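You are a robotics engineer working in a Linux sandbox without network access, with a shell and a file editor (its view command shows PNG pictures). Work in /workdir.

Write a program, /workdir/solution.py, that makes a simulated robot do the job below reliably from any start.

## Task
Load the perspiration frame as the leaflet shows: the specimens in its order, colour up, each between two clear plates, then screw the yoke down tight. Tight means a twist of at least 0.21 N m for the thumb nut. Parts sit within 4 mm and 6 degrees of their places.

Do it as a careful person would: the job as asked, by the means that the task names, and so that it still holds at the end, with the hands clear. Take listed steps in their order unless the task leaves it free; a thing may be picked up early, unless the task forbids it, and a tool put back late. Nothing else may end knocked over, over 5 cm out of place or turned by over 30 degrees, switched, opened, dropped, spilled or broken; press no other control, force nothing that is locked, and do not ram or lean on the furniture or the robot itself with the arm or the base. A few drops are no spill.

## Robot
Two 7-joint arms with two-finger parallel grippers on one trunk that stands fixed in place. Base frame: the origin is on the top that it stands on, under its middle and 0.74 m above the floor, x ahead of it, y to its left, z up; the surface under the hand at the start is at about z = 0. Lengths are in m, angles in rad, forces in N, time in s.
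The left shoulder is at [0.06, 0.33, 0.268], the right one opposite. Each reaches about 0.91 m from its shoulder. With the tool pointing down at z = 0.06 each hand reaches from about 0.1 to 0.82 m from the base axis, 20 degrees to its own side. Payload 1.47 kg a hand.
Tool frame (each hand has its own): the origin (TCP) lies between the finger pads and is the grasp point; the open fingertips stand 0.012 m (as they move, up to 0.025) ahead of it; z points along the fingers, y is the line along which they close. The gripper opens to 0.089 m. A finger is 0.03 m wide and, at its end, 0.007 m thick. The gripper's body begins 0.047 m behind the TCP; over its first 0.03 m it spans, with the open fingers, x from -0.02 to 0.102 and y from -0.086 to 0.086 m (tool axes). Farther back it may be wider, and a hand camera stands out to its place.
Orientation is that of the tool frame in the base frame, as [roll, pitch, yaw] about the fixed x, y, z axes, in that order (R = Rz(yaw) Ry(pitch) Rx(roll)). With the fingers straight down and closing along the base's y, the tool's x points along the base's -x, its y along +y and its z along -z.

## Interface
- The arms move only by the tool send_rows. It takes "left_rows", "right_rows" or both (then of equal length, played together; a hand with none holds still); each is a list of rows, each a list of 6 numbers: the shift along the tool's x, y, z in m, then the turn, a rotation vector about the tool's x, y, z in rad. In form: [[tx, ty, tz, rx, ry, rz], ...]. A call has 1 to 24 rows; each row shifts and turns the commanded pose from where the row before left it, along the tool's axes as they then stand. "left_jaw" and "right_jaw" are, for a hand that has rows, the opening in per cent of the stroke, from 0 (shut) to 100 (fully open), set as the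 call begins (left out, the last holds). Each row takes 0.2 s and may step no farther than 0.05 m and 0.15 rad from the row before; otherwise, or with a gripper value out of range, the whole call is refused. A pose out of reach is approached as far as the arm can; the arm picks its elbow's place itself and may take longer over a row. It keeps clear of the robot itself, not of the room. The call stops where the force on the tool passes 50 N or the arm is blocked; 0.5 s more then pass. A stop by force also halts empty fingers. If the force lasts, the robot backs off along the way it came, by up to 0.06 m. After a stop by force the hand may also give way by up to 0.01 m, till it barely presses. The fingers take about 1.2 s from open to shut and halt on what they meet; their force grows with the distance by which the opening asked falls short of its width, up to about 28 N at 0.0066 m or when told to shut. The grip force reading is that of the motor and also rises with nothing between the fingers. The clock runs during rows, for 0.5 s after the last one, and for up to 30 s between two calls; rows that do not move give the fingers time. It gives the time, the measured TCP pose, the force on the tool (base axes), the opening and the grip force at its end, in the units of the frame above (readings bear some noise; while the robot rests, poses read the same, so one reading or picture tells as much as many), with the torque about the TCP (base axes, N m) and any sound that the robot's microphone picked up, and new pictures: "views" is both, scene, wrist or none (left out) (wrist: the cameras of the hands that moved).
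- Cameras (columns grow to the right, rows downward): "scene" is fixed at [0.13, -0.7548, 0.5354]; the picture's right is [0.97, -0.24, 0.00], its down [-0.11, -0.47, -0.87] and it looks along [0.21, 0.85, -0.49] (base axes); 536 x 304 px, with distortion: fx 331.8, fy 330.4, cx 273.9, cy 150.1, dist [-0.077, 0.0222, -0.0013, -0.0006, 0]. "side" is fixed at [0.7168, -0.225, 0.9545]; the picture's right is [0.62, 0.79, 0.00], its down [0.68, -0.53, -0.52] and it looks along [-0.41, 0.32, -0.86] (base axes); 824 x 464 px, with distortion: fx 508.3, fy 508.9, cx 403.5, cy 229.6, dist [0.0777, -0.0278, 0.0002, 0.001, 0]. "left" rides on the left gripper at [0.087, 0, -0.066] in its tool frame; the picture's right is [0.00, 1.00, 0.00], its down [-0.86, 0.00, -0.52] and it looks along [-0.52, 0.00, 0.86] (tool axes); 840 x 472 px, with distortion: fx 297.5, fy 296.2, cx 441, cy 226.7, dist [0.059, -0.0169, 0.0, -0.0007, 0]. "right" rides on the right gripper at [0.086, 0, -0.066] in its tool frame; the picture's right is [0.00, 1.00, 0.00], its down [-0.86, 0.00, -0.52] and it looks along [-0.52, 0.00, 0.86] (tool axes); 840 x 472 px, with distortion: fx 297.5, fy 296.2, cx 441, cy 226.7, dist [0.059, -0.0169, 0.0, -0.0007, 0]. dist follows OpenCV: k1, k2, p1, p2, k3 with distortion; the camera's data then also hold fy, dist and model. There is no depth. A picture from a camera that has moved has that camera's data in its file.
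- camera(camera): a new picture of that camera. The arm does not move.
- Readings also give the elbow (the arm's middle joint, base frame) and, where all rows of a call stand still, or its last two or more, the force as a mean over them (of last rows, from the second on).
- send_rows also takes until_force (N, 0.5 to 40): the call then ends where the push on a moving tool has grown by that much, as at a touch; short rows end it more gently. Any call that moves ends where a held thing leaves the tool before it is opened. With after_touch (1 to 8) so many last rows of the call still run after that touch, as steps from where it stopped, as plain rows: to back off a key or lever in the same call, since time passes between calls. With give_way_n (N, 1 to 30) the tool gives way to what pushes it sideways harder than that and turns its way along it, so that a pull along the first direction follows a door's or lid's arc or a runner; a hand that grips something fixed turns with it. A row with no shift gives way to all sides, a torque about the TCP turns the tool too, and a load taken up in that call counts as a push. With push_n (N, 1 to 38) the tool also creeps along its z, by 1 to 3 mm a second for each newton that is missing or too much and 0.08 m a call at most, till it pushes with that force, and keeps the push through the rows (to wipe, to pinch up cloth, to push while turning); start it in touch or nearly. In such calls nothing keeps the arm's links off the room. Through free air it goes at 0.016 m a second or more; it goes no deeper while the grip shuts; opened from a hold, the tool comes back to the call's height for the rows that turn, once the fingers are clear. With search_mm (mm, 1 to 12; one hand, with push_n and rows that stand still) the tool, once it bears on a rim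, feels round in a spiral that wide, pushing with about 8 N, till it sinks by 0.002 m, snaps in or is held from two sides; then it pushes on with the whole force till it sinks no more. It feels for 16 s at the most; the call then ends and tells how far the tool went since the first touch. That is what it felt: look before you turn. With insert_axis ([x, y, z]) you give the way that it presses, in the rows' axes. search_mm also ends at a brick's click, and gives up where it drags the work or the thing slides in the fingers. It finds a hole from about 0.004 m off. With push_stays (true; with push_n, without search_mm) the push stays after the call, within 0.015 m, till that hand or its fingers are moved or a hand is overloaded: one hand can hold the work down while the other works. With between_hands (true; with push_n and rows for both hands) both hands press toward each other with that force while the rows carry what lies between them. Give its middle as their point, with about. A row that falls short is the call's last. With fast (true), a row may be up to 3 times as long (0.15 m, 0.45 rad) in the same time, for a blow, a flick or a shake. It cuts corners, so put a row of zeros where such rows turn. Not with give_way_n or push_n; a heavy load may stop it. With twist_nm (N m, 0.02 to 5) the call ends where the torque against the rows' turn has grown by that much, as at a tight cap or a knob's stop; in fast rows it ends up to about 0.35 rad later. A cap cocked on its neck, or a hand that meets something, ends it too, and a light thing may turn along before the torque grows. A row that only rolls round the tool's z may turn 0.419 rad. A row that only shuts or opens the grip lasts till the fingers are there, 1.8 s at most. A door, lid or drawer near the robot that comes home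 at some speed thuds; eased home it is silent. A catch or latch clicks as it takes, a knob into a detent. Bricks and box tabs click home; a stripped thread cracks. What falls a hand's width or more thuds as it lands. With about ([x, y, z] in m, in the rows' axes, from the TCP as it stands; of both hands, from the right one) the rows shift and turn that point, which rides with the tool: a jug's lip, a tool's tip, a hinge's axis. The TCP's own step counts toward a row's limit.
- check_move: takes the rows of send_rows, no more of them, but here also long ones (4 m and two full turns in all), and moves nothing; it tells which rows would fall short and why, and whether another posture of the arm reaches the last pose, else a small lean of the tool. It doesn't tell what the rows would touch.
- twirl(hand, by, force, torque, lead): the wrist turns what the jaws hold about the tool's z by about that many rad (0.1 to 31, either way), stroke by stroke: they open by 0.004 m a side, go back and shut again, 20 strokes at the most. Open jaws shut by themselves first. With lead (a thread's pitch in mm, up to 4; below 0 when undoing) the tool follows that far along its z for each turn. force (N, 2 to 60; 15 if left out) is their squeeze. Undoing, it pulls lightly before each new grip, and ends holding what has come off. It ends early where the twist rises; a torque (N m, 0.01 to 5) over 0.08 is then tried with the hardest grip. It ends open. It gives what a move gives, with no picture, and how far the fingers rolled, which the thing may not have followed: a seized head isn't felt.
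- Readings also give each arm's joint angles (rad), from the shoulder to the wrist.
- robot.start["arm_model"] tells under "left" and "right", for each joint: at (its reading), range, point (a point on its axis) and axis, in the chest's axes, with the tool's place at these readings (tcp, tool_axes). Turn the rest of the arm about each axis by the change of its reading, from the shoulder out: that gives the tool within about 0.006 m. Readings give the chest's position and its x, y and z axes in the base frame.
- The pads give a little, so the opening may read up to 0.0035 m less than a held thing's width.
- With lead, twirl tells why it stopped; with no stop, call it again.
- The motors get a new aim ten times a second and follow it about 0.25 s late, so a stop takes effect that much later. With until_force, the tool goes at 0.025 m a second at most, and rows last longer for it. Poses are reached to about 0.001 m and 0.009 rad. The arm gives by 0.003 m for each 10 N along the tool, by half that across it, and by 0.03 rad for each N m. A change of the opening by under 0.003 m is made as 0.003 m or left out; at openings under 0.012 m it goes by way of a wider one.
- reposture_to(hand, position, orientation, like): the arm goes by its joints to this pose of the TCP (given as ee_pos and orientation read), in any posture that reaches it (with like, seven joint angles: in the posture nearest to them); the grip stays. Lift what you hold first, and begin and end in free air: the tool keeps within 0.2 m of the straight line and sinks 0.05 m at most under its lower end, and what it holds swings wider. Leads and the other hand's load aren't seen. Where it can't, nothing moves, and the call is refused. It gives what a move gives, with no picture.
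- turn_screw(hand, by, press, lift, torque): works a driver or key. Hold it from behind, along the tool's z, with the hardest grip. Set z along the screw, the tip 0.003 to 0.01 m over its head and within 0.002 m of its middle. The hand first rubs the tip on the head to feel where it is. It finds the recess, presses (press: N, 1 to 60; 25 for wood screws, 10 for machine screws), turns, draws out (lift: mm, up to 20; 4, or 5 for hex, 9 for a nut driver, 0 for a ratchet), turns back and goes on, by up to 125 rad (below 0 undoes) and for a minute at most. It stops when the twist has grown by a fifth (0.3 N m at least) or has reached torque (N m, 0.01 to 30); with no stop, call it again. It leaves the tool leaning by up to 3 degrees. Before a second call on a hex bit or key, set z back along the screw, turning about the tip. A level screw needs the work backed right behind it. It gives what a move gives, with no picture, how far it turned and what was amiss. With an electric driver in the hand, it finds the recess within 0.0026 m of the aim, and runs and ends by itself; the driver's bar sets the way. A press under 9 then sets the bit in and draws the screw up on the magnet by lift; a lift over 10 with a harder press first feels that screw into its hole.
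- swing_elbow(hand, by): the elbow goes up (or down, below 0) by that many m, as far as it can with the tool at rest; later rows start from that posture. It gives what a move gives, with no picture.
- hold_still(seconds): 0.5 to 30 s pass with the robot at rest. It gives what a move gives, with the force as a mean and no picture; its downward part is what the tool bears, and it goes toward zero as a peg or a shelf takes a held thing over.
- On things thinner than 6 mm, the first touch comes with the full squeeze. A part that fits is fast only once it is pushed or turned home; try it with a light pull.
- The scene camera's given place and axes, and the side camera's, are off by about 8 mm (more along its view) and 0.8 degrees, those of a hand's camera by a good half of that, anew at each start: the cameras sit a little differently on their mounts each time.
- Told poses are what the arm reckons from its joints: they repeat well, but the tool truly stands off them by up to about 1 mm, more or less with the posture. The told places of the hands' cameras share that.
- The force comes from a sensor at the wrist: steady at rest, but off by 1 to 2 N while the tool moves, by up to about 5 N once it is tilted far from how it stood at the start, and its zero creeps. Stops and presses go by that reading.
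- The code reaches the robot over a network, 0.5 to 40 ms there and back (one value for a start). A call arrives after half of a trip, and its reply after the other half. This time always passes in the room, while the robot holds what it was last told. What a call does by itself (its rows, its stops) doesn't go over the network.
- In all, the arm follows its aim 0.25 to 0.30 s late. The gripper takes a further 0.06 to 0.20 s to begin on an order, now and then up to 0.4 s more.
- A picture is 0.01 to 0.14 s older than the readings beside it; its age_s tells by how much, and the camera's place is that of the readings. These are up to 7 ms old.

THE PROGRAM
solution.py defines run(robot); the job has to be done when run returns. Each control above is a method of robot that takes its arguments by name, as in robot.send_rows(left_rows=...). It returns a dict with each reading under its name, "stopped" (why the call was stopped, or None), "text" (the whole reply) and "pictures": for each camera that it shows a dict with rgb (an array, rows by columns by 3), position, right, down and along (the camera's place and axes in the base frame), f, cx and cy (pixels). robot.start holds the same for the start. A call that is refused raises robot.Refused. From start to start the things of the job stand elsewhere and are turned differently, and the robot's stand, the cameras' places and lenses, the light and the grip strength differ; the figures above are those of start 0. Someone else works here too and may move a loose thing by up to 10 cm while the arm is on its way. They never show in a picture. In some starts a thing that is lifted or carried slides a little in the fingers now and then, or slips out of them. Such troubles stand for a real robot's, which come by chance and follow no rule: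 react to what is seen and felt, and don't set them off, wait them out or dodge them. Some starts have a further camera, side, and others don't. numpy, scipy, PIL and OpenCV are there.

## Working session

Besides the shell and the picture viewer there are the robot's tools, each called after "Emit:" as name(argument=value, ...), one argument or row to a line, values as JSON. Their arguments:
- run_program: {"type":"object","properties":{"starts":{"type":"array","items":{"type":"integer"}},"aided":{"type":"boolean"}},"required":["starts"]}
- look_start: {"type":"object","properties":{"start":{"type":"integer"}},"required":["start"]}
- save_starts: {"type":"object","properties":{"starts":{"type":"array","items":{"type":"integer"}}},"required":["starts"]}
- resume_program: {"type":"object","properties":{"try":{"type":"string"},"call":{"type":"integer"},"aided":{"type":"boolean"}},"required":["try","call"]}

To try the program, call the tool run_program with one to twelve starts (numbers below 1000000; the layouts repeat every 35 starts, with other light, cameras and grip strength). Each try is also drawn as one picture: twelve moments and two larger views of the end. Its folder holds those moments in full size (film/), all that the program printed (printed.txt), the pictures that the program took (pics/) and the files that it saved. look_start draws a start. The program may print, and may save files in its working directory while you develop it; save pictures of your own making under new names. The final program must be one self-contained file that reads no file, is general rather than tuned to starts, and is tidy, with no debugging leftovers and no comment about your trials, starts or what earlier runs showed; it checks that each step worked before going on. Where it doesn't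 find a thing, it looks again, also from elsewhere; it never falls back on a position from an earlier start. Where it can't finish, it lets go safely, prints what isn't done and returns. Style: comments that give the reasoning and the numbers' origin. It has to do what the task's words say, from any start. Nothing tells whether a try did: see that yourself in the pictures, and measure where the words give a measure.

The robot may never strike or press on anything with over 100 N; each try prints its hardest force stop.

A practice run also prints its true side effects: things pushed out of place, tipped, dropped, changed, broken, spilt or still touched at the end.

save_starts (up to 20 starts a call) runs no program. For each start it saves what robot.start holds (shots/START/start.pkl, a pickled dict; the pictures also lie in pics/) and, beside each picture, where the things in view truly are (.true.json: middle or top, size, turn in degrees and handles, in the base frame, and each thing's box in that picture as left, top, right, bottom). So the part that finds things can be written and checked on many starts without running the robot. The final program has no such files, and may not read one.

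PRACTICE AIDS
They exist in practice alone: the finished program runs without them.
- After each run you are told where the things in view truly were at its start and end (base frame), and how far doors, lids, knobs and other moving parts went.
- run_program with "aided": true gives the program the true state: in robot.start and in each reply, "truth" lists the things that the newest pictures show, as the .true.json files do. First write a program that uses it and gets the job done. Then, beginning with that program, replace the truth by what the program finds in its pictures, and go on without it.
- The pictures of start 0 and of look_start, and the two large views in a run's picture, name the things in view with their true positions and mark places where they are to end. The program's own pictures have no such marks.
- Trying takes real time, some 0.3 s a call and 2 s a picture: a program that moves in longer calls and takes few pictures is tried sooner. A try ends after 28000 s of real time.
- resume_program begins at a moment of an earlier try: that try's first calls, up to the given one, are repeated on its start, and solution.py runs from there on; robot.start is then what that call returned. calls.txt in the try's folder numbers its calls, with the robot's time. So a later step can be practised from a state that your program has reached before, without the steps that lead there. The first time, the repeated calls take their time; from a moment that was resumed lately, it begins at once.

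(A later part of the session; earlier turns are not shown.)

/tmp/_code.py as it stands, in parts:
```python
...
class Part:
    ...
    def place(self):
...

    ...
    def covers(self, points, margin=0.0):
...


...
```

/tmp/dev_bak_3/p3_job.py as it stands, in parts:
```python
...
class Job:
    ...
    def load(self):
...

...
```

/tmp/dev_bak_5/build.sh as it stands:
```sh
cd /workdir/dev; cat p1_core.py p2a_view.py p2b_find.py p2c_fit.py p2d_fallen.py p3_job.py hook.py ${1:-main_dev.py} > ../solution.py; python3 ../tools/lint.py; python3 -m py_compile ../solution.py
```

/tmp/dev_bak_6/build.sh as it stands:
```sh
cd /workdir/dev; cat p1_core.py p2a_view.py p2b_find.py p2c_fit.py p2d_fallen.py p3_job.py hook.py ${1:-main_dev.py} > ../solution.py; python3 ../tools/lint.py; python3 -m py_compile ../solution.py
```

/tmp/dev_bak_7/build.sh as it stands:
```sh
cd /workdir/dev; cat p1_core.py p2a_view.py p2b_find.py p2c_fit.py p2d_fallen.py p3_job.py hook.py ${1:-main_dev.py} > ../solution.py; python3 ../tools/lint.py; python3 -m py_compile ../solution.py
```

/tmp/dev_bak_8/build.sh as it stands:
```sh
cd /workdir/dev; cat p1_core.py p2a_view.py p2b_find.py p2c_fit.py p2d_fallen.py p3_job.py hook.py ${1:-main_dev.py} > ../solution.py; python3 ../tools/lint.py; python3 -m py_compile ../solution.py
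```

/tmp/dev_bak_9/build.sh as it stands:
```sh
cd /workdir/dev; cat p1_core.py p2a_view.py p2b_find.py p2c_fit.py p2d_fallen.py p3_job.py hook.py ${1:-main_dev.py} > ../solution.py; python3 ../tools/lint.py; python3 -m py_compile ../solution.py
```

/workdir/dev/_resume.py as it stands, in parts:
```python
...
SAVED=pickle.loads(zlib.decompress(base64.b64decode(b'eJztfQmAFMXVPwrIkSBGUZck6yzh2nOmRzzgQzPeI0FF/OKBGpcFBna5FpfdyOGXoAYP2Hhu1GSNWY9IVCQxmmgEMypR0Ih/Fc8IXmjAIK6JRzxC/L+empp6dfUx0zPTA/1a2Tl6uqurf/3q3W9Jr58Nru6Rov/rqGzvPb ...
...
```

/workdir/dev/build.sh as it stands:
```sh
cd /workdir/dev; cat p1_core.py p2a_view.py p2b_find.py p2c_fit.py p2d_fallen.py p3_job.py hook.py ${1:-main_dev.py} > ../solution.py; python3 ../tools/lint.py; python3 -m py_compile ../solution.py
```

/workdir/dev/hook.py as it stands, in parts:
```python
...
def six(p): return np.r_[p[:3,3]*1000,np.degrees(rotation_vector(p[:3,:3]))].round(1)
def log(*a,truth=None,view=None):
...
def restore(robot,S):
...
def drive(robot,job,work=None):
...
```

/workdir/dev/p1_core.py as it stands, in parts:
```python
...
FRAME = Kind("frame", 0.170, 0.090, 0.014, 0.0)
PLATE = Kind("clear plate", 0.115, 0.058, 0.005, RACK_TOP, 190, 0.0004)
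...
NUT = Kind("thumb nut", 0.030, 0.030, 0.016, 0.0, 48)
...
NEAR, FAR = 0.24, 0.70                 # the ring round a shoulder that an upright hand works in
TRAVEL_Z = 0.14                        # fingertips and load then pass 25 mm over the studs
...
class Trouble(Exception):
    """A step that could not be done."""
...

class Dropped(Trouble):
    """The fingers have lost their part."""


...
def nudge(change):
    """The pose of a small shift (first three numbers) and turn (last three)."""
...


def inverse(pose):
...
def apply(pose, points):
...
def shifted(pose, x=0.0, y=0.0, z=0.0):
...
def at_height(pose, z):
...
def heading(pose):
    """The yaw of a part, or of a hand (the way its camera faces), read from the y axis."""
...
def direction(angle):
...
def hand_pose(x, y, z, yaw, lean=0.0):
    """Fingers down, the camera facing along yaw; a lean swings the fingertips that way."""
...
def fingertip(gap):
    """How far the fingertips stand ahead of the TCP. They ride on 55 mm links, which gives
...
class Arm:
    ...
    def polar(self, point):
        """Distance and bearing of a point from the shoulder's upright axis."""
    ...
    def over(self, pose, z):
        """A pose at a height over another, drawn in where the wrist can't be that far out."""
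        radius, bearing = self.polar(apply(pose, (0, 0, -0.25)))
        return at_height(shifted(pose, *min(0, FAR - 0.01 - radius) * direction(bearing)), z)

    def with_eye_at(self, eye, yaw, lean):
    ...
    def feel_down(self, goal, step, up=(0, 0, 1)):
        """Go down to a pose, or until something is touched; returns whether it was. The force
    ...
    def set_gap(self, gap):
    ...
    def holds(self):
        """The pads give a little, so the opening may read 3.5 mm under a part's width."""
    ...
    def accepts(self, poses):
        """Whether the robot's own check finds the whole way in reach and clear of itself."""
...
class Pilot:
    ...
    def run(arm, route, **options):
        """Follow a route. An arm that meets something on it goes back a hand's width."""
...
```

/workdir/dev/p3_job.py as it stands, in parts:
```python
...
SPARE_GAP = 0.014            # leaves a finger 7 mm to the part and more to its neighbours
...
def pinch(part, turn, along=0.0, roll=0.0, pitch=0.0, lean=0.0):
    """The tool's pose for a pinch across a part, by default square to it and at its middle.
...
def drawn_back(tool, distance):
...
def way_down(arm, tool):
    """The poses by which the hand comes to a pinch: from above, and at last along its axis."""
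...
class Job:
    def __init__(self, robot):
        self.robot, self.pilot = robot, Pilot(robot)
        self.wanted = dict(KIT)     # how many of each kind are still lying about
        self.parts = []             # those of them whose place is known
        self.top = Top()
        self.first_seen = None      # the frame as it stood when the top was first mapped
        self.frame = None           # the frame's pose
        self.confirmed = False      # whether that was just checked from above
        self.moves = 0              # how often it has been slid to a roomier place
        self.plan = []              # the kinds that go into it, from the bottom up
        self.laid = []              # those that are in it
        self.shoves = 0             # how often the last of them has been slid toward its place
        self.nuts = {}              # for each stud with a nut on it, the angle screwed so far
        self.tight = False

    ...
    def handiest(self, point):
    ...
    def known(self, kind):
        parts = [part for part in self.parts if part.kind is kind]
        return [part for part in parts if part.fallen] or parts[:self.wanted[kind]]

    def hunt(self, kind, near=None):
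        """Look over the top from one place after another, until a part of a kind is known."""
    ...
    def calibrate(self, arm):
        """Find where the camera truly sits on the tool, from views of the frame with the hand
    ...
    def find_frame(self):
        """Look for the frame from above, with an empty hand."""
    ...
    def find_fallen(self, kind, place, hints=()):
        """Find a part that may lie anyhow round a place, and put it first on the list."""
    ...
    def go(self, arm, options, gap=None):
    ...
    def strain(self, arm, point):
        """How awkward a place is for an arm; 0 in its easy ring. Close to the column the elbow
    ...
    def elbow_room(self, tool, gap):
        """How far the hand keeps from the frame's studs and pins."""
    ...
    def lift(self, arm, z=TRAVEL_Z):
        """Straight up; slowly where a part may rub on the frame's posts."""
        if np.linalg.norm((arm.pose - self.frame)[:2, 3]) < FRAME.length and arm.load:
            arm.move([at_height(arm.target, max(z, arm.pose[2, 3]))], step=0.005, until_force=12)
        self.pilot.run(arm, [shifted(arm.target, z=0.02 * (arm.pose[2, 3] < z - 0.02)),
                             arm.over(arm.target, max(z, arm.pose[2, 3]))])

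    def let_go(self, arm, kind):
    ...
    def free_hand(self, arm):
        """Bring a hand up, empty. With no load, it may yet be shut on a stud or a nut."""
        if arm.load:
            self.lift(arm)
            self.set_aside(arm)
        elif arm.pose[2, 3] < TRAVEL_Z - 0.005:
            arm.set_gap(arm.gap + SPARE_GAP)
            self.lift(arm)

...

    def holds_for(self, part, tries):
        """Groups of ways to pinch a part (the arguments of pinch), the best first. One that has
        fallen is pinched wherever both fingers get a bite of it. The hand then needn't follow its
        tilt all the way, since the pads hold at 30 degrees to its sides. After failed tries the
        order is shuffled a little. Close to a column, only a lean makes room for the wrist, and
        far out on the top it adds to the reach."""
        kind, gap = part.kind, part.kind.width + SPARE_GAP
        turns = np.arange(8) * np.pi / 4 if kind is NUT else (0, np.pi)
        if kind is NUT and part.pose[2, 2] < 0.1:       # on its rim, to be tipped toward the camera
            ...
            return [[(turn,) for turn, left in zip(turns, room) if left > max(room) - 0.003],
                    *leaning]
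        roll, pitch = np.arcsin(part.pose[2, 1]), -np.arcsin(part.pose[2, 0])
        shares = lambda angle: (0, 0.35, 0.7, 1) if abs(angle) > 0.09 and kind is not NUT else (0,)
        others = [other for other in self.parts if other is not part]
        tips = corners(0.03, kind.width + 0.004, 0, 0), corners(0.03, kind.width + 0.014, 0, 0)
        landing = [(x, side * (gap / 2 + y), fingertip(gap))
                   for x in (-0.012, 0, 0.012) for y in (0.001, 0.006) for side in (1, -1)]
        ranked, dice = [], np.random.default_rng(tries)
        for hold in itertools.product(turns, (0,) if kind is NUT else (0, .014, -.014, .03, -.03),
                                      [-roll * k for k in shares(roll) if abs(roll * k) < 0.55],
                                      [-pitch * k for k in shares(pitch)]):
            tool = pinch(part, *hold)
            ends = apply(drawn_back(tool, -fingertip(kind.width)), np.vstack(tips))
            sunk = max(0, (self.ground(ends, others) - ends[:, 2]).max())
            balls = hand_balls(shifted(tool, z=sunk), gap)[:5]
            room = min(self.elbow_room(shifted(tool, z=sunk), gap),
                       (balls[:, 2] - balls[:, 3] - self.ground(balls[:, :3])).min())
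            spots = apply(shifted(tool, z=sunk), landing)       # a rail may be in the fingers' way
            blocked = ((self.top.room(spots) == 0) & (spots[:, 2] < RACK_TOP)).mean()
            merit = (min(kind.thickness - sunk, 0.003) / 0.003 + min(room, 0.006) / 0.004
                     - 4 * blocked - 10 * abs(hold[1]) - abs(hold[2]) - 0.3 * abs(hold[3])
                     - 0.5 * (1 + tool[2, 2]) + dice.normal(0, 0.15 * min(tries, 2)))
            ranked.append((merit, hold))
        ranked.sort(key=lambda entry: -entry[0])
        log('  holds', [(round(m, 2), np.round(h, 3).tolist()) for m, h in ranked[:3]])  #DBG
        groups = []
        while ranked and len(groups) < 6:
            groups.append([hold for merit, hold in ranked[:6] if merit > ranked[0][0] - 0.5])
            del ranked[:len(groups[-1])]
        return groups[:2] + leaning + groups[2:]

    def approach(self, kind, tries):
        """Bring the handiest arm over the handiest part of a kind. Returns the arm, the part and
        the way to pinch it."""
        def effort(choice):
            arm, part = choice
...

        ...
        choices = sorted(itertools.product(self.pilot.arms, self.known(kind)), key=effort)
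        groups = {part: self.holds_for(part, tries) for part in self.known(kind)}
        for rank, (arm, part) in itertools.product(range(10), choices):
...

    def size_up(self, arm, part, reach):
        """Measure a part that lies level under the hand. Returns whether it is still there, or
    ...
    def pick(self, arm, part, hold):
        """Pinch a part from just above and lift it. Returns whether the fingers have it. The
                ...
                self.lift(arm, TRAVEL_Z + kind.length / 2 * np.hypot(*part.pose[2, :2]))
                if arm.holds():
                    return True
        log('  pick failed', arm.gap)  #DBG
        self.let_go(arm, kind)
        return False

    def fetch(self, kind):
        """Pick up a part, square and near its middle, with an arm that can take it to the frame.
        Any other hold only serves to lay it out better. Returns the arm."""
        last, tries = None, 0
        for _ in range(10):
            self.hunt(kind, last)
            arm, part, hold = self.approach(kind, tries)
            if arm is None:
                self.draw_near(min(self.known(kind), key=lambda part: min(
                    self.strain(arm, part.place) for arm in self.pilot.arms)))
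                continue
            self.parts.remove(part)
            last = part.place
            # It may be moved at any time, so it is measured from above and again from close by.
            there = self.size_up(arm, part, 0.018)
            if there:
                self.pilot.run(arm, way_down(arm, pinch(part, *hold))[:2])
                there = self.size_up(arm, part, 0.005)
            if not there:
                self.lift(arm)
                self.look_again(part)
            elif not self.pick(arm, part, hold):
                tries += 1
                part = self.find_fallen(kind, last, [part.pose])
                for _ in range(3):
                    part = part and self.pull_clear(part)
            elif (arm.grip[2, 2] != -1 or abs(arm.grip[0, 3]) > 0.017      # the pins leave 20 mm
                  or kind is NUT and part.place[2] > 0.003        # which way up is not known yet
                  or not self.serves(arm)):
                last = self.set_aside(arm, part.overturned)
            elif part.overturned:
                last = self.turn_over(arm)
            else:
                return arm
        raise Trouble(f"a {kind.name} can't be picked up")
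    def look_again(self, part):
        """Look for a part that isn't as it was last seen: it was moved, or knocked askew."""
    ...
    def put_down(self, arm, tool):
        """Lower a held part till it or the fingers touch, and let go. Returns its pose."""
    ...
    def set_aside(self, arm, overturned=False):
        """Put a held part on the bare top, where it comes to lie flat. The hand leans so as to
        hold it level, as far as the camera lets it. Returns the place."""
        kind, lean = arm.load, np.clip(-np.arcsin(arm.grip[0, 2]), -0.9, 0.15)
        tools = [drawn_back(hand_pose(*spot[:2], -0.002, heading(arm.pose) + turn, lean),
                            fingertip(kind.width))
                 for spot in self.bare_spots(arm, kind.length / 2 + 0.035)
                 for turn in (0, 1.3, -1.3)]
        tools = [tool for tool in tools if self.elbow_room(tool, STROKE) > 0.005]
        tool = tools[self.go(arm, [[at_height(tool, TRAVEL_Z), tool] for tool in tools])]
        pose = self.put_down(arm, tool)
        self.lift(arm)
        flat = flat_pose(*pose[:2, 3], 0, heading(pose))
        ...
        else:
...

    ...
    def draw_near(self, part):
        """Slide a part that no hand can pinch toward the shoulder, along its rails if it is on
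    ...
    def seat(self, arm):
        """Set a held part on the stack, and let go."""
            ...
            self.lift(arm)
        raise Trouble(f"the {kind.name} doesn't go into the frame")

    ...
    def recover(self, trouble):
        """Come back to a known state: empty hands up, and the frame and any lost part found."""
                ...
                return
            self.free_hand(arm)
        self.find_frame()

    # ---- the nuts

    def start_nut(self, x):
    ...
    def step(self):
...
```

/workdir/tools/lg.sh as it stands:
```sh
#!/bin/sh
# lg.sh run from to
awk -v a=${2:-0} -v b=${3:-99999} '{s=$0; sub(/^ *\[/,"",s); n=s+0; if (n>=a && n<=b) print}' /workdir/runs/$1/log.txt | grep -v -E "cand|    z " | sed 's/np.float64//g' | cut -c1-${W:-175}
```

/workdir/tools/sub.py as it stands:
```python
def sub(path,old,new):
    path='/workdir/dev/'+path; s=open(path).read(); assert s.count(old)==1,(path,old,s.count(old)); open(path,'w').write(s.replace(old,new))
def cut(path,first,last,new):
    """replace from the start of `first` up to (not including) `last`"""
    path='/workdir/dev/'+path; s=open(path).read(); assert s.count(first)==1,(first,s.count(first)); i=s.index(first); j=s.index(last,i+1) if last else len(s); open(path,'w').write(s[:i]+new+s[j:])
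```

View /workdir/view/a.png

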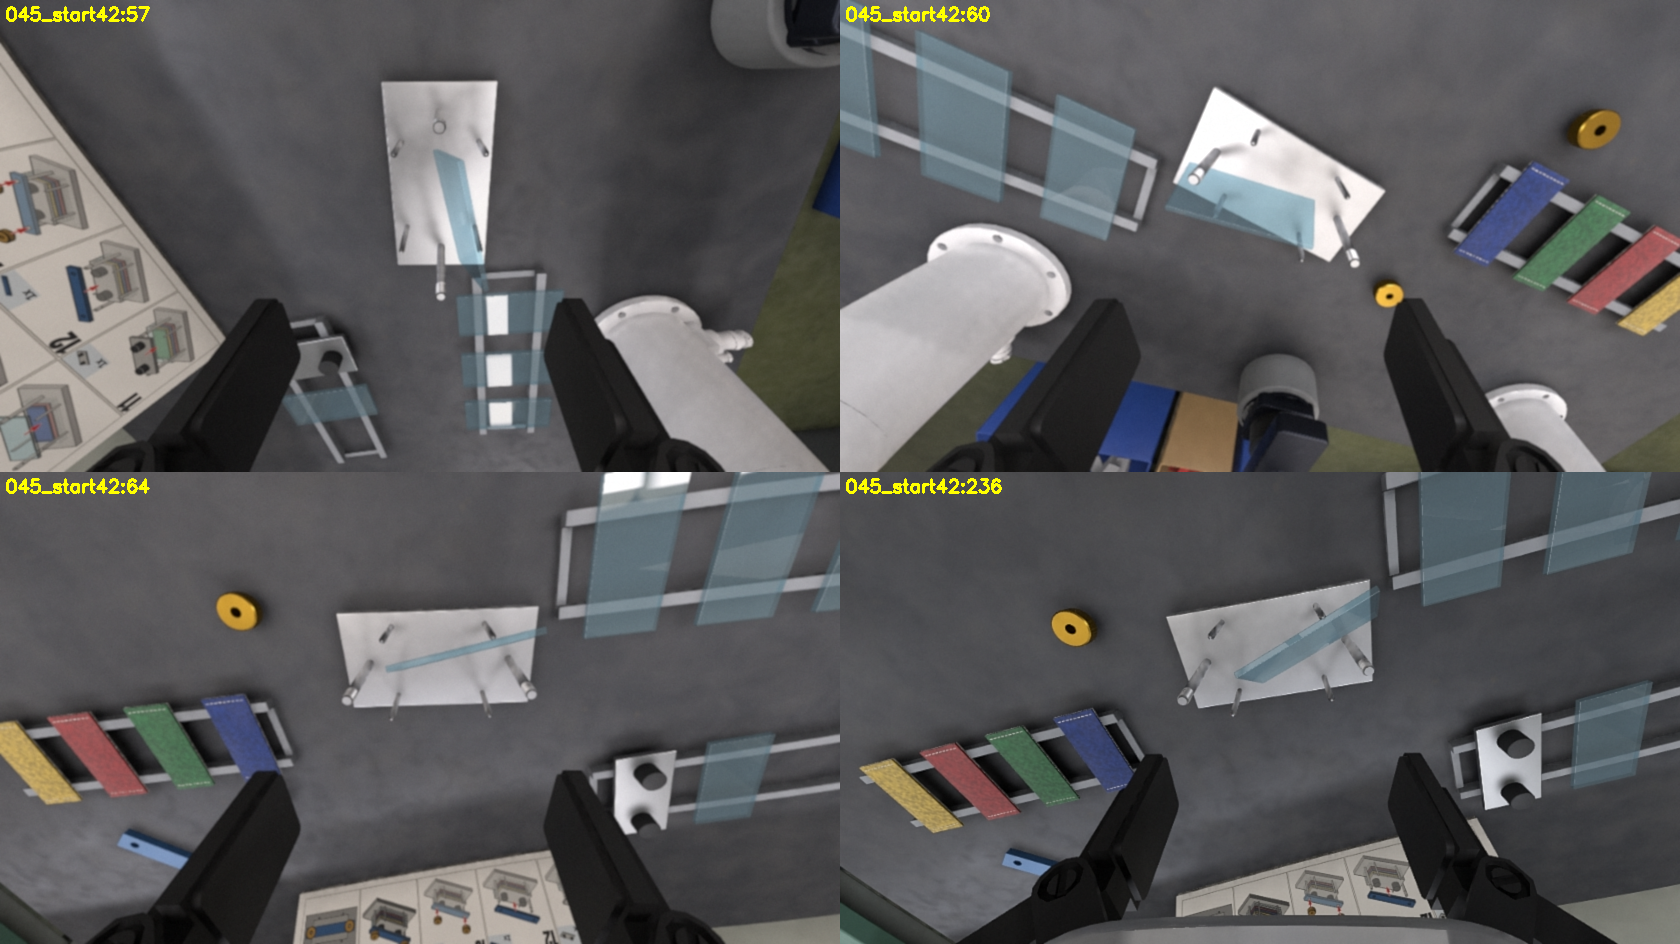

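```bash
cd /workdir; cat > /tmp/e1.py <<'EOF'
from sub import *
sub('p1_core.py','''        """A pose at a height over another, drawn in where the wrist can't be that far out."""
        radius, bearing = self.polar(apply(pose, (0, 0, -0.25)))
        return at_height(shifted(pose, *min(0, FAR - 0.01 - radius) * direction(bearing)), z)
''','''        """A pose at a height over another. It is drawn in where the wrist can't be that far
        out, and keeps off the other arm's shoulder, which overhangs its column."""
        radius, bearing = self.polar(apply(pose, (0, 0, -0.25)))
        apart = pose[:2, 3] - self.shoulder[:2] * (1, -1)
        aside = np.clip((NEAR - 0.01) / np.linalg.norm(apart) - 1, 0, 0.25) * apart
        return at_height(shifted(pose, *(aside + min(0, FAR - 0.01 - radius) * direction(bearing))), z)
''')
sub('p1_core.py','''class Dropped(Trouble):
''','''class Blocked(Trouble):
    """Something keeps a part from its seat."""


class Dropped(Trouble):
''')
sub('p3_job.py','''        parts = [part for part in self.parts if part.kind is kind]
        return [part for part in parts if part.fallen] or parts[:self.wanted[kind]]
''','''        """The parts of a kind to choose from. What has fallen comes first, and foremost what
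        has fallen on the frame."""
        parts = [part for part in self.parts if part.kind is kind]
        fallen = [part for part in parts if part.fallen]
        return ([part for part in fallen if Part(FRAME, self.frame).covers(part.place, 0.02)]
                or fallen or parts[:self.wanted[kind]])
''')
sub('p3_job.py','''        self.shoves = 0             # how often the last of them has been slid toward its place
''','''        self.shoves = 0             # how often a specimen has been slid about on the stack
        self.tries = 0              # pinches that have failed since the last good one
''')
sub('p3_job.py','''        """Straight up; slowly where a part may rub on the frame's posts."""''','''        """Bring a hand up; slowly where a part may rub on the frame's posts."""''')
sub('p3_job.py','''        self.pilot.run(arm, [shifted(arm.target, z=0.02 * (arm.pose[2, 3] < z - 0.02)),''','''        self.pilot.run(arm, [shifted(arm.target, z=0.03 * (arm.pose[2, 3] < z - 0.03)),''')
sub('p3_job.py','''        """Bring a hand up, empty. With no load, it may yet be shut on a stud or a nut."""
        if arm.load:
            self.lift(arm)
            self.set_aside(arm)
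        elif arm.pose[2, 3] < TRAVEL_Z - 0.005:
''','''        """Bring a hand up, empty. If it finds no way to a bare spot, it leaves its load on
        whatever is below. With no load, it may yet be shut on a stud or a nut."""
        if arm.load:
            with contextlib.suppress(NoWay):
                self.lift(arm)
                self.set_aside(arm)
        if arm.load:
            kind = arm.load
            arm.feel_down(at_height(arm.pose, fingertip(arm.span)), 0.004)
            self.let_go(arm, kind)
            self.find_fallen(kind, arm.pose[:3, 3])
        elif arm.pose[2, 3] < TRAVEL_Z - 0.005:
''')
sub('p3_job.py','''    def holds_for(self, part, tries):''','''    def holds_for(self, part):''')
sub('p3_job.py','''np.random.default_rng(tries)''','''np.random.default_rng(self.tries)''')
sub('p3_job.py','''dice.normal(0, 0.15 * min(tries, 2)))''','''dice.normal(0, 0.15 * min(self.tries, 2)))''')
sub('p3_job.py','''    def approach(self, kind, tries):''','''    def approach(self, kind):''')
sub('p3_job.py','''self.holds_for(part, tries) for''','''self.holds_for(part) for''')
sub('p3_job.py','''                if arm.holds():
                    return True
        log('  pick failed', arm.gap)  #DBG
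        self.let_go(arm, kind)
        return False
''','''                if arm.holds():
                    self.tries = 0
                    return True
        log('  pick failed', arm.gap)  #DBG
        self.let_go(arm, kind)
        return False

    def pluck(self, part):
        """Take a part that stands on a long edge by its faces, 12 mm deep, and set it aside.
        The hand follows its slant as far as the posts allow. Returns the new place."""
        kind, arm, side = part.kind, self.handiest(part.place), np.sign(part.pose[2, 1])
        gap, dice = kind.thickness + 2 * SPARE_GAP, np.random.default_rng(self.tries)
        in_line, upright = -side * np.pi / 2, np.arctan2(-part.pose[2, 1], part.pose[2, 2])
        ranked = []
        for along, roll in itertools.product((0, 0.015, -0.015, 0.03, -0.03),
                                             np.linspace(in_line, upright, 4)):
            edge = part.pose @ nudge((along, side * (kind.width / 2 - 0.012), kind.thickness / 2,
                                      roll, 0, 0))
            for tool in (edge @ hand_pose(0, 0, fingertip(0), turn) for turn in (0, np.pi)):
                merit = (min(self.elbow_room(tool, gap), 0.006) / 0.004 - 10 * abs(along)
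                         - (roll - in_line) ** 2 - 2 * (roll - upright) ** 2
                         + dice.normal(0, 0.15 * min(self.tries, 2)))
                ranked.append((merit, tool))
        ways = [way_down(arm, tool) for _, tool in sorted(ranked, key=lambda entry: -entry[0])[:6]]
        self.tries += 1
        if not arm.calibrated:
            self.calibrate(arm)
        _, near, tool = ways[self.go(arm, ways, gap)]
        self.pilot.run(arm, [near], until_force=12)
        arm.feel_down(tool, 0.004, -tool[:3, 2])
        self.parts.remove(part)
        arm.set_gap(0)
        log('  NOTE pluck', six(inverse(part.pose) @ tool), six(inverse(tool) @ arm.pose)[:3], arm.gap, arm.force)  #DBG
        face = np.sign(tool[:3, 1] @ part.pose[:3, 2]) * (-1 if part.overturned else 1)
        arm.load, arm.span = kind, kind.thickness
        arm.grip = nudge((0, 0, fingertip(0) + kind.width / 2 - 0.012, -face * np.pi / 2, 0, 0))
        self.lift(arm, TRAVEL_Z + kind.width)
        if not arm.holds():
            raise Dropped(f"the {kind.name} isn't caught by its edge")
        return self.set_aside(arm)
''')
cut('p3_job.py','''        last, tries = None, 0
''','''                part = self.find_fallen(kind, last, [part.pose])
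                for _ in range(3):''','''        last = None
        for _ in range(10):
            self.hunt(kind, last)
            # From 45 degrees on it is taken by its faces; from 30 on, at every other try.
            if kind is not NUT and abs(self.known(kind)[0].pose[2, 1]) > (0.7, 0.5)[self.tries % 2]:
                last = self.pluck(self.known(kind)[0])
                continue
            arm, part, hold = self.approach(kind)
            if arm is None:
                self.draw_near(min(self.known(kind), key=lambda part: min(
                    self.strain(arm, part.place) for arm in self.pilot.arms)))
                continue
            # It may be moved at any time, so it is measured from above and again from close by.
            there = self.size_up(arm, part, 0.018)
            if there:
                way, self.tries = way_down(arm, pinch(part, *hold)), self.tries + 1
                if not arm.accepts(way):        # it is closer to a column than it seemed
                    continue
                self.pilot.run(arm, way[:2], **{"until_force": 12} if part.fallen else {})
                there = self.size_up(arm, part, 0.005)
            self.parts.remove(part)
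            last = part.place
            if not there:
                self.lift(arm)
                self.look_again(part)
            elif not self.pick(arm, part, hold):
''')
sub('p3_job.py','''        hold it level, as far as the camera lets it. Returns the place."""
        kind, lean = arm.load, np.clip(-np.arcsin(arm.grip[0, 2]), -0.9, 0.15)
        tools = [drawn_back(hand_pose(*spot[:2], -0.002, heading(arm.pose) + turn, lean),
                            fingertip(kind.width))
''','''        hold it level, as far as the camera lets it. One that hangs from its edge is set down at
        a slant, to fall on its back. Returns the place."""
        kind, lean = arm.load, np.clip(-np.arcsin(arm.grip[0, 2]), -0.9, 0.15)
        slant = nudge((0, 0, 0, -0.5 * int(1.2 * arm.grip[1, 2]), 0, 0))
        tools = [drawn_back(hand_pose(*spot[:2], -0.002, heading(arm.pose) + turn, lean) @ slant,
                            fingertip(arm.span))
''')
sub('p3_job.py','''        tool = tools[self.go(arm, [[at_height(tool, TRAVEL_Z), tool] for tool in tools])]
        pose = self.put_down(arm, tool)
''','''        high = np.clip(arm.pose[2, 3], TRAVEL_Z, 0.2)
        tool = tools[self.go(arm, [[at_height(tool, high), tool] for tool in tools])]
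        pose = self.put_down(arm, tool)
''')
sub('p3_job.py','''        raise Trouble(f"the {kind.name} doesn't go into the frame")''','''        raise Blocked(f"the {kind.name} doesn't go into the frame")''')
sub('p3_job.py','''            self.free_hand(arm)
        self.find_frame()
''','''            self.free_hand(arm)
        self.find_frame()
        if isinstance(trouble, Blocked) and self.wanted[PLATE]:     # a lost one may lie there
            self.find_fallen(PLATE, self.frame[:3, 3])
''')
EOF
PYTHONPATH=tools python3 /tmp/e1.py; sh dev/build.sh; cat tools/res.sh; cat dev/resume.py; python3 - <<'EOF'
import pickle
print(list(pickle.load(open('/workdir/runs/045_start42/states.pkl','rb')))[:8])
print(list(pickle.load(open('/workdir/runs/045_start41/states.pkl','rb')))[:14])
EOF
```

```text
# res.sh RUN KEY "x,y,z"
cd /workdir; sed "s/PLACE/[$3]/" dev/r9.tpl > dev/r9.py; python3 dev/resume.py runs/$1 $2 r9.py | tail -n +2
# usage: resume.py run_dir call main_file  -> builds solution.py with the state embedded
import sys,pickle,base64,zlib,subprocess
d,n,main=sys.argv[1],int(sys.argv[2]),sys.argv[3]
S=pickle.load(open(d+'/states.pkl','rb')); print(list(S)); S=dict(S[n],bare=S[n].get('bare',S.get('bare')),truth=None)
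open('/workdir/dev/_resume.py','w').write("\nimport base64,zlib\nSAVED=pickle.loads(zlib.decompress(base64.b64decode(%r)))\n"%base64.b64encode(zlib.compress(pickle.dumps(S)))+open('/workdir/dev/'+main).read())
subprocess.run(['sh','/workdir/dev/build.sh','_resume.py'])
[18, 24, 52, 64, 98, 118, 137, 157]
[19, 25, 85, 118, 161, 192, 236, 250]
```

```bash
cd /workdir; cat > /tmp/e2.py <<'EOF'
from sub import *
sub('p3_job.py','''isn't caught by its edge")
        return self.set_aside(arm)''','''isn't caught by its edge")
        self.tries = 0
        return self.set_aside(arm)''')
EOF
PYTHONPATH=tools python3 /tmp/e2.py; cat dev/r9.tpl; cat dev/main_dev.py; cat > dev/r_two.py <<'EOF'

def run(robot):
    spy, job = restore(robot, SAVED)
    def work():
        n = len(job.laid) + 1
        trouble = None
        for _ in range(6):
            try:
                if trouble: job.recover(trouble)
                job.step(); trouble = None
            except (Trouble, robot.Refused) as e:
                trouble = e; log('  NOTE', e)
            if len(job.laid) >= n: break
    drive(spy, job, work)
EOF
python3 dev/resume.py runs/045_start42 64 r_two.py
```

```text
def run(robot):
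    spy,job=restore(robot,SAVED)
    def work():
        kind=job.plan[len(job.laid)]
        job.find_fallen(kind,np.array(PLACE))
        n=len(job.laid)
        while len(job.laid)<=n: job.step()
    drive(spy,job,work)

def run(robot):
    robot=Spy(robot); drive(robot,Job(robot))
[18, 24, 52, 64, 98, 118, 137, 157, 177, 196, 216, 225, 236, 256, 276, 297, 315, 333, 351, 705, 716, 799]
```

Emit:
resume_program(
  try="045_start42",
  call=64,
  aided=true,
)

```text
start 42: the program ran to its end; ended at 434 s after 212 calls; force stops 0; side effects: none; picture: runs/046_start42/film.png
truly, at the start (base frame, m): frame base middle [0.262, 0.098, 0.045], turned -99.0 degrees; acrylic plate middle [0.212, 0.258, 0.015], turned -5.0 degrees; webbing specimen middle [0.299, -0.257, 0.013], turned -4.0 degrees; acrylic plate middle [0.219, 0.348, 0.015], turned -5.0 degrees; webbing specimen middle [0.308, -0.111, 0.013], turned -4.0 degrees; acrylic plate middle [0.227, 0.437, 0.015], turned -5.0 degrees; webbing specimen middle [0.294, -0.33, 0.013], turned -4.0 degrees; acrylic plate middle [0.459, 0.378, 0.015], turned 1.0 degrees; webbing specimen middle [0.304, -0.184, 0.013], turned -4.0 degrees; acrylic plate middle [0.456, 0.468, 0.015], turned 1.0 degrees; pressure plate middle [0.461, 0.288, 0.023], turned 1.0 degrees; yoke bar middle [0.474, -0.273, 0.004], turned -140.0 degrees; thumb nut middle [0.189, -0.056, 0.008], turned -79.0 degrees; thumb nut middle [0.397, -0.123, 0.008], turned -43.0 degrees; leaflet middle [0.653, 0.052, 0.133], turned -87.0 degrees; plate rest middle [0.219, 0.348, 0.006], turned -95.0 degrees
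truly, at the end (base frame, m): frame base middle [0.262, 0.098, 0.045], turned -99.0 degrees; acrylic plate middle [0.212, 0.258, 0.015], turned -5.0 degrees; webbing specimen middle [0.299, -0.257, 0.013], turned -4.0 degrees; acrylic plate middle [0.219, 0.348, 0.015], turned -5.0 degrees; webbing specimen middle [0.308, -0.111, 0.013], turned -4.0 degrees; acrylic plate middle [0.227, 0.437, 0.015], turned -5.0 degrees; webbing specimen middle [0.294, -0.33, 0.013], turned -4.0 degrees; acrylic plate middle [0.263, 0.098, 0.017], turned -100.0 degrees; webbing specimen middle [0.304, -0.184, 0.013], turned -4.0 degrees; acrylic plate middle [0.327, 0.562, 0.003], turned -9.0 degrees; pressure plate middle [0.461, 0.288, 0.023], turned 1.0 degrees; yoke bar middle [0.474, -0.273, 0.004], turned -140.0 degrees; thumb nut middle [0.189, -0.056, 0.008], turned -79.0 degrees; thumb nut middle [0.397, -0.123, 0.008], turned -43.0 degrees
the clear plate doesn't go into the frame; looking again
DONE
real 150
```

```bash
cd /workdir; W=190 tools/lg.sh 046_start42 | grep -v -E "calib "
```

```text
[0] LAY clear plate
[4]   size clear plate [0.88] [ 5.9  3.6  0.3 -0.3  0.2  1.3] | true [-0.9  0.1] foot -0.3 yaw -0.3 tilt 0
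[7]   size clear plate [0.83] [ 0.1 -0.  -0.1 -0.   0.1 -0.1] | true [-0.9  0.2] foot 0.1 yaw -0.2 tilt 0
[9]   low False [ 0.5 -0.4  0.4 -0.2  0.1 -0.1]
[14]   aim 0.85 [-0.1 -0.4 -0.2  0.  -0.2 -0. ] 0.85 [-0.  -0.5 -0.3  0.  -0.3 -0. ] | true [1.3 0.4] foot -0.3 yaw 0.4 tilt 0
[14]   frame 1.0 [-0.3  0.2 -0.7 -0. ] | true [1.1 0.7] foot 0.7 yaw 0.3 tilt 0
[48]   NOTE not seated 0.0527999999999999 [-0.4 -3.5  0.   0.   0.   0.3]
[53]   aim 0.87 [ 0.   0.   0.1 -0.  -0.4 -0. ] 0.87 [ 0.1 -0.  -0.  -0.  -0.5 -0. ] | true [1.4 0.7] foot -0.5 yaw 0.3 tilt 0
[53]   frame 1.0 [-0.4 -0.3  0.3 -0.1] | true [1.5 1. ] foot 0.4 yaw 0.4 tilt 0
[81]   NOTE not seated 0.05159999999999998 [-0.8 -3.7  0.   0.   0.  -0.1]
[86]   aim 0.9 [ 0.   0.   0.   0.  -0.1  0. ] 0.9 [ 0.  -0.  -0.   0.1 -0.2  0. ] | true [1.  0.1] foot -0.2 yaw 0.4 tilt 0
[86]   frame 1.0 [0.2 0.  0.1 0.1] | true [1.3 1. ] foot 0.4 yaw 0.3 tilt 0
[110]   NOTE not seated 0.0552 [-1.8 -3.2  0.   0.   0.  -0.2]
[112]   NOTE the clear plate doesn't go into the frame
[119]   NOTE set aside [396.7  35.3   1.8] 0.0222
[124]   frame 0.98 [0.6 0.  0.4 0. ] | true [0.7 1. ] foot -0.1 yaw 0.3 tilt 0
[134]   frame 0.98 [0.1 0.1 0.2 0. ] | true [0.6 0.8] foot -0.3 yaw 0.3 tilt 0
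[134]   RECOVER clear plate 1.51 [18.1 13.1 38. ] [ 0. 57.] | true [ 0.3 -0.3] foot -24.3 yaw -0.5 tilt 121
[134] LAY clear plate
[139]   NOTE pluck [   0.    37.4   15.7   -0.  -158.2   85.9] [ 1.8 -1.7 -3.5] 0.0087 [1.9 0.7 6.1]
[147]   NOTE set aside [329.7 573.   26.7] 0.063
[158]   RECOVER clear plate 2.36 [469.2  11.4  -0.9] [-1. -1.] | true [-0.6 -0.3] foot 0.6 yaw 0.5 tilt 180
[158]   holds [((2.5), [0.0, 0.0, 0.0, -0.0]), ((2.5), [3.142, 0.0, 0.0, -0.0]), ((2.36), [0.0, 0.014, 0.0, -0.0])]
[158]   holds [((2.5), [0.0, 0.0, -0.0, 0.0]), ((2.5), [3.142, 0.0, -0.0, 0.0]), ((2.36), [0.0, 0.014, -0.0, 0.0])]
[161]   size clear plate [1.] [ 1.5  0.6  0.7 -0.5 -0.1 -0.1] | true [0.1 0.3] foot -0.7 yaw 0.2 tilt 0
[164]   size clear plate [1.] [-0.   0.4 -0.  -0.1  0.1  0. ] | true [ 0.1 -0. ] foot 0.0 yaw 0.1 tilt 0
[169]   low True [-0.3  0.7  0.7 -0.   0.  -0.1]
[176]   aim 0.91 [-0.3 -0.3 -0.9  0.1 -0.2 -0.1] 0.91 [-0.2 -0.3 -1.   0.1 -0.3 -0.1] | true [0.3 0.5] foot 0.1 yaw 0.6 tilt 0
[176]   frame 1.0 [ 0.1  0.4 -0.5 -0.1] | true [0.5 0.4] foot 0.2 yaw 0.5 tilt 0
[206]   lowered [-1.   0.3  1.6  0.1  0.3 -0.1]
[209]   laid | true [ 0.6 -0.6] foot 0.2 yaw -0.5 tilt 0
```

```bash
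cd /workdir; sh dev/build.sh
```

```text
(no output)
```

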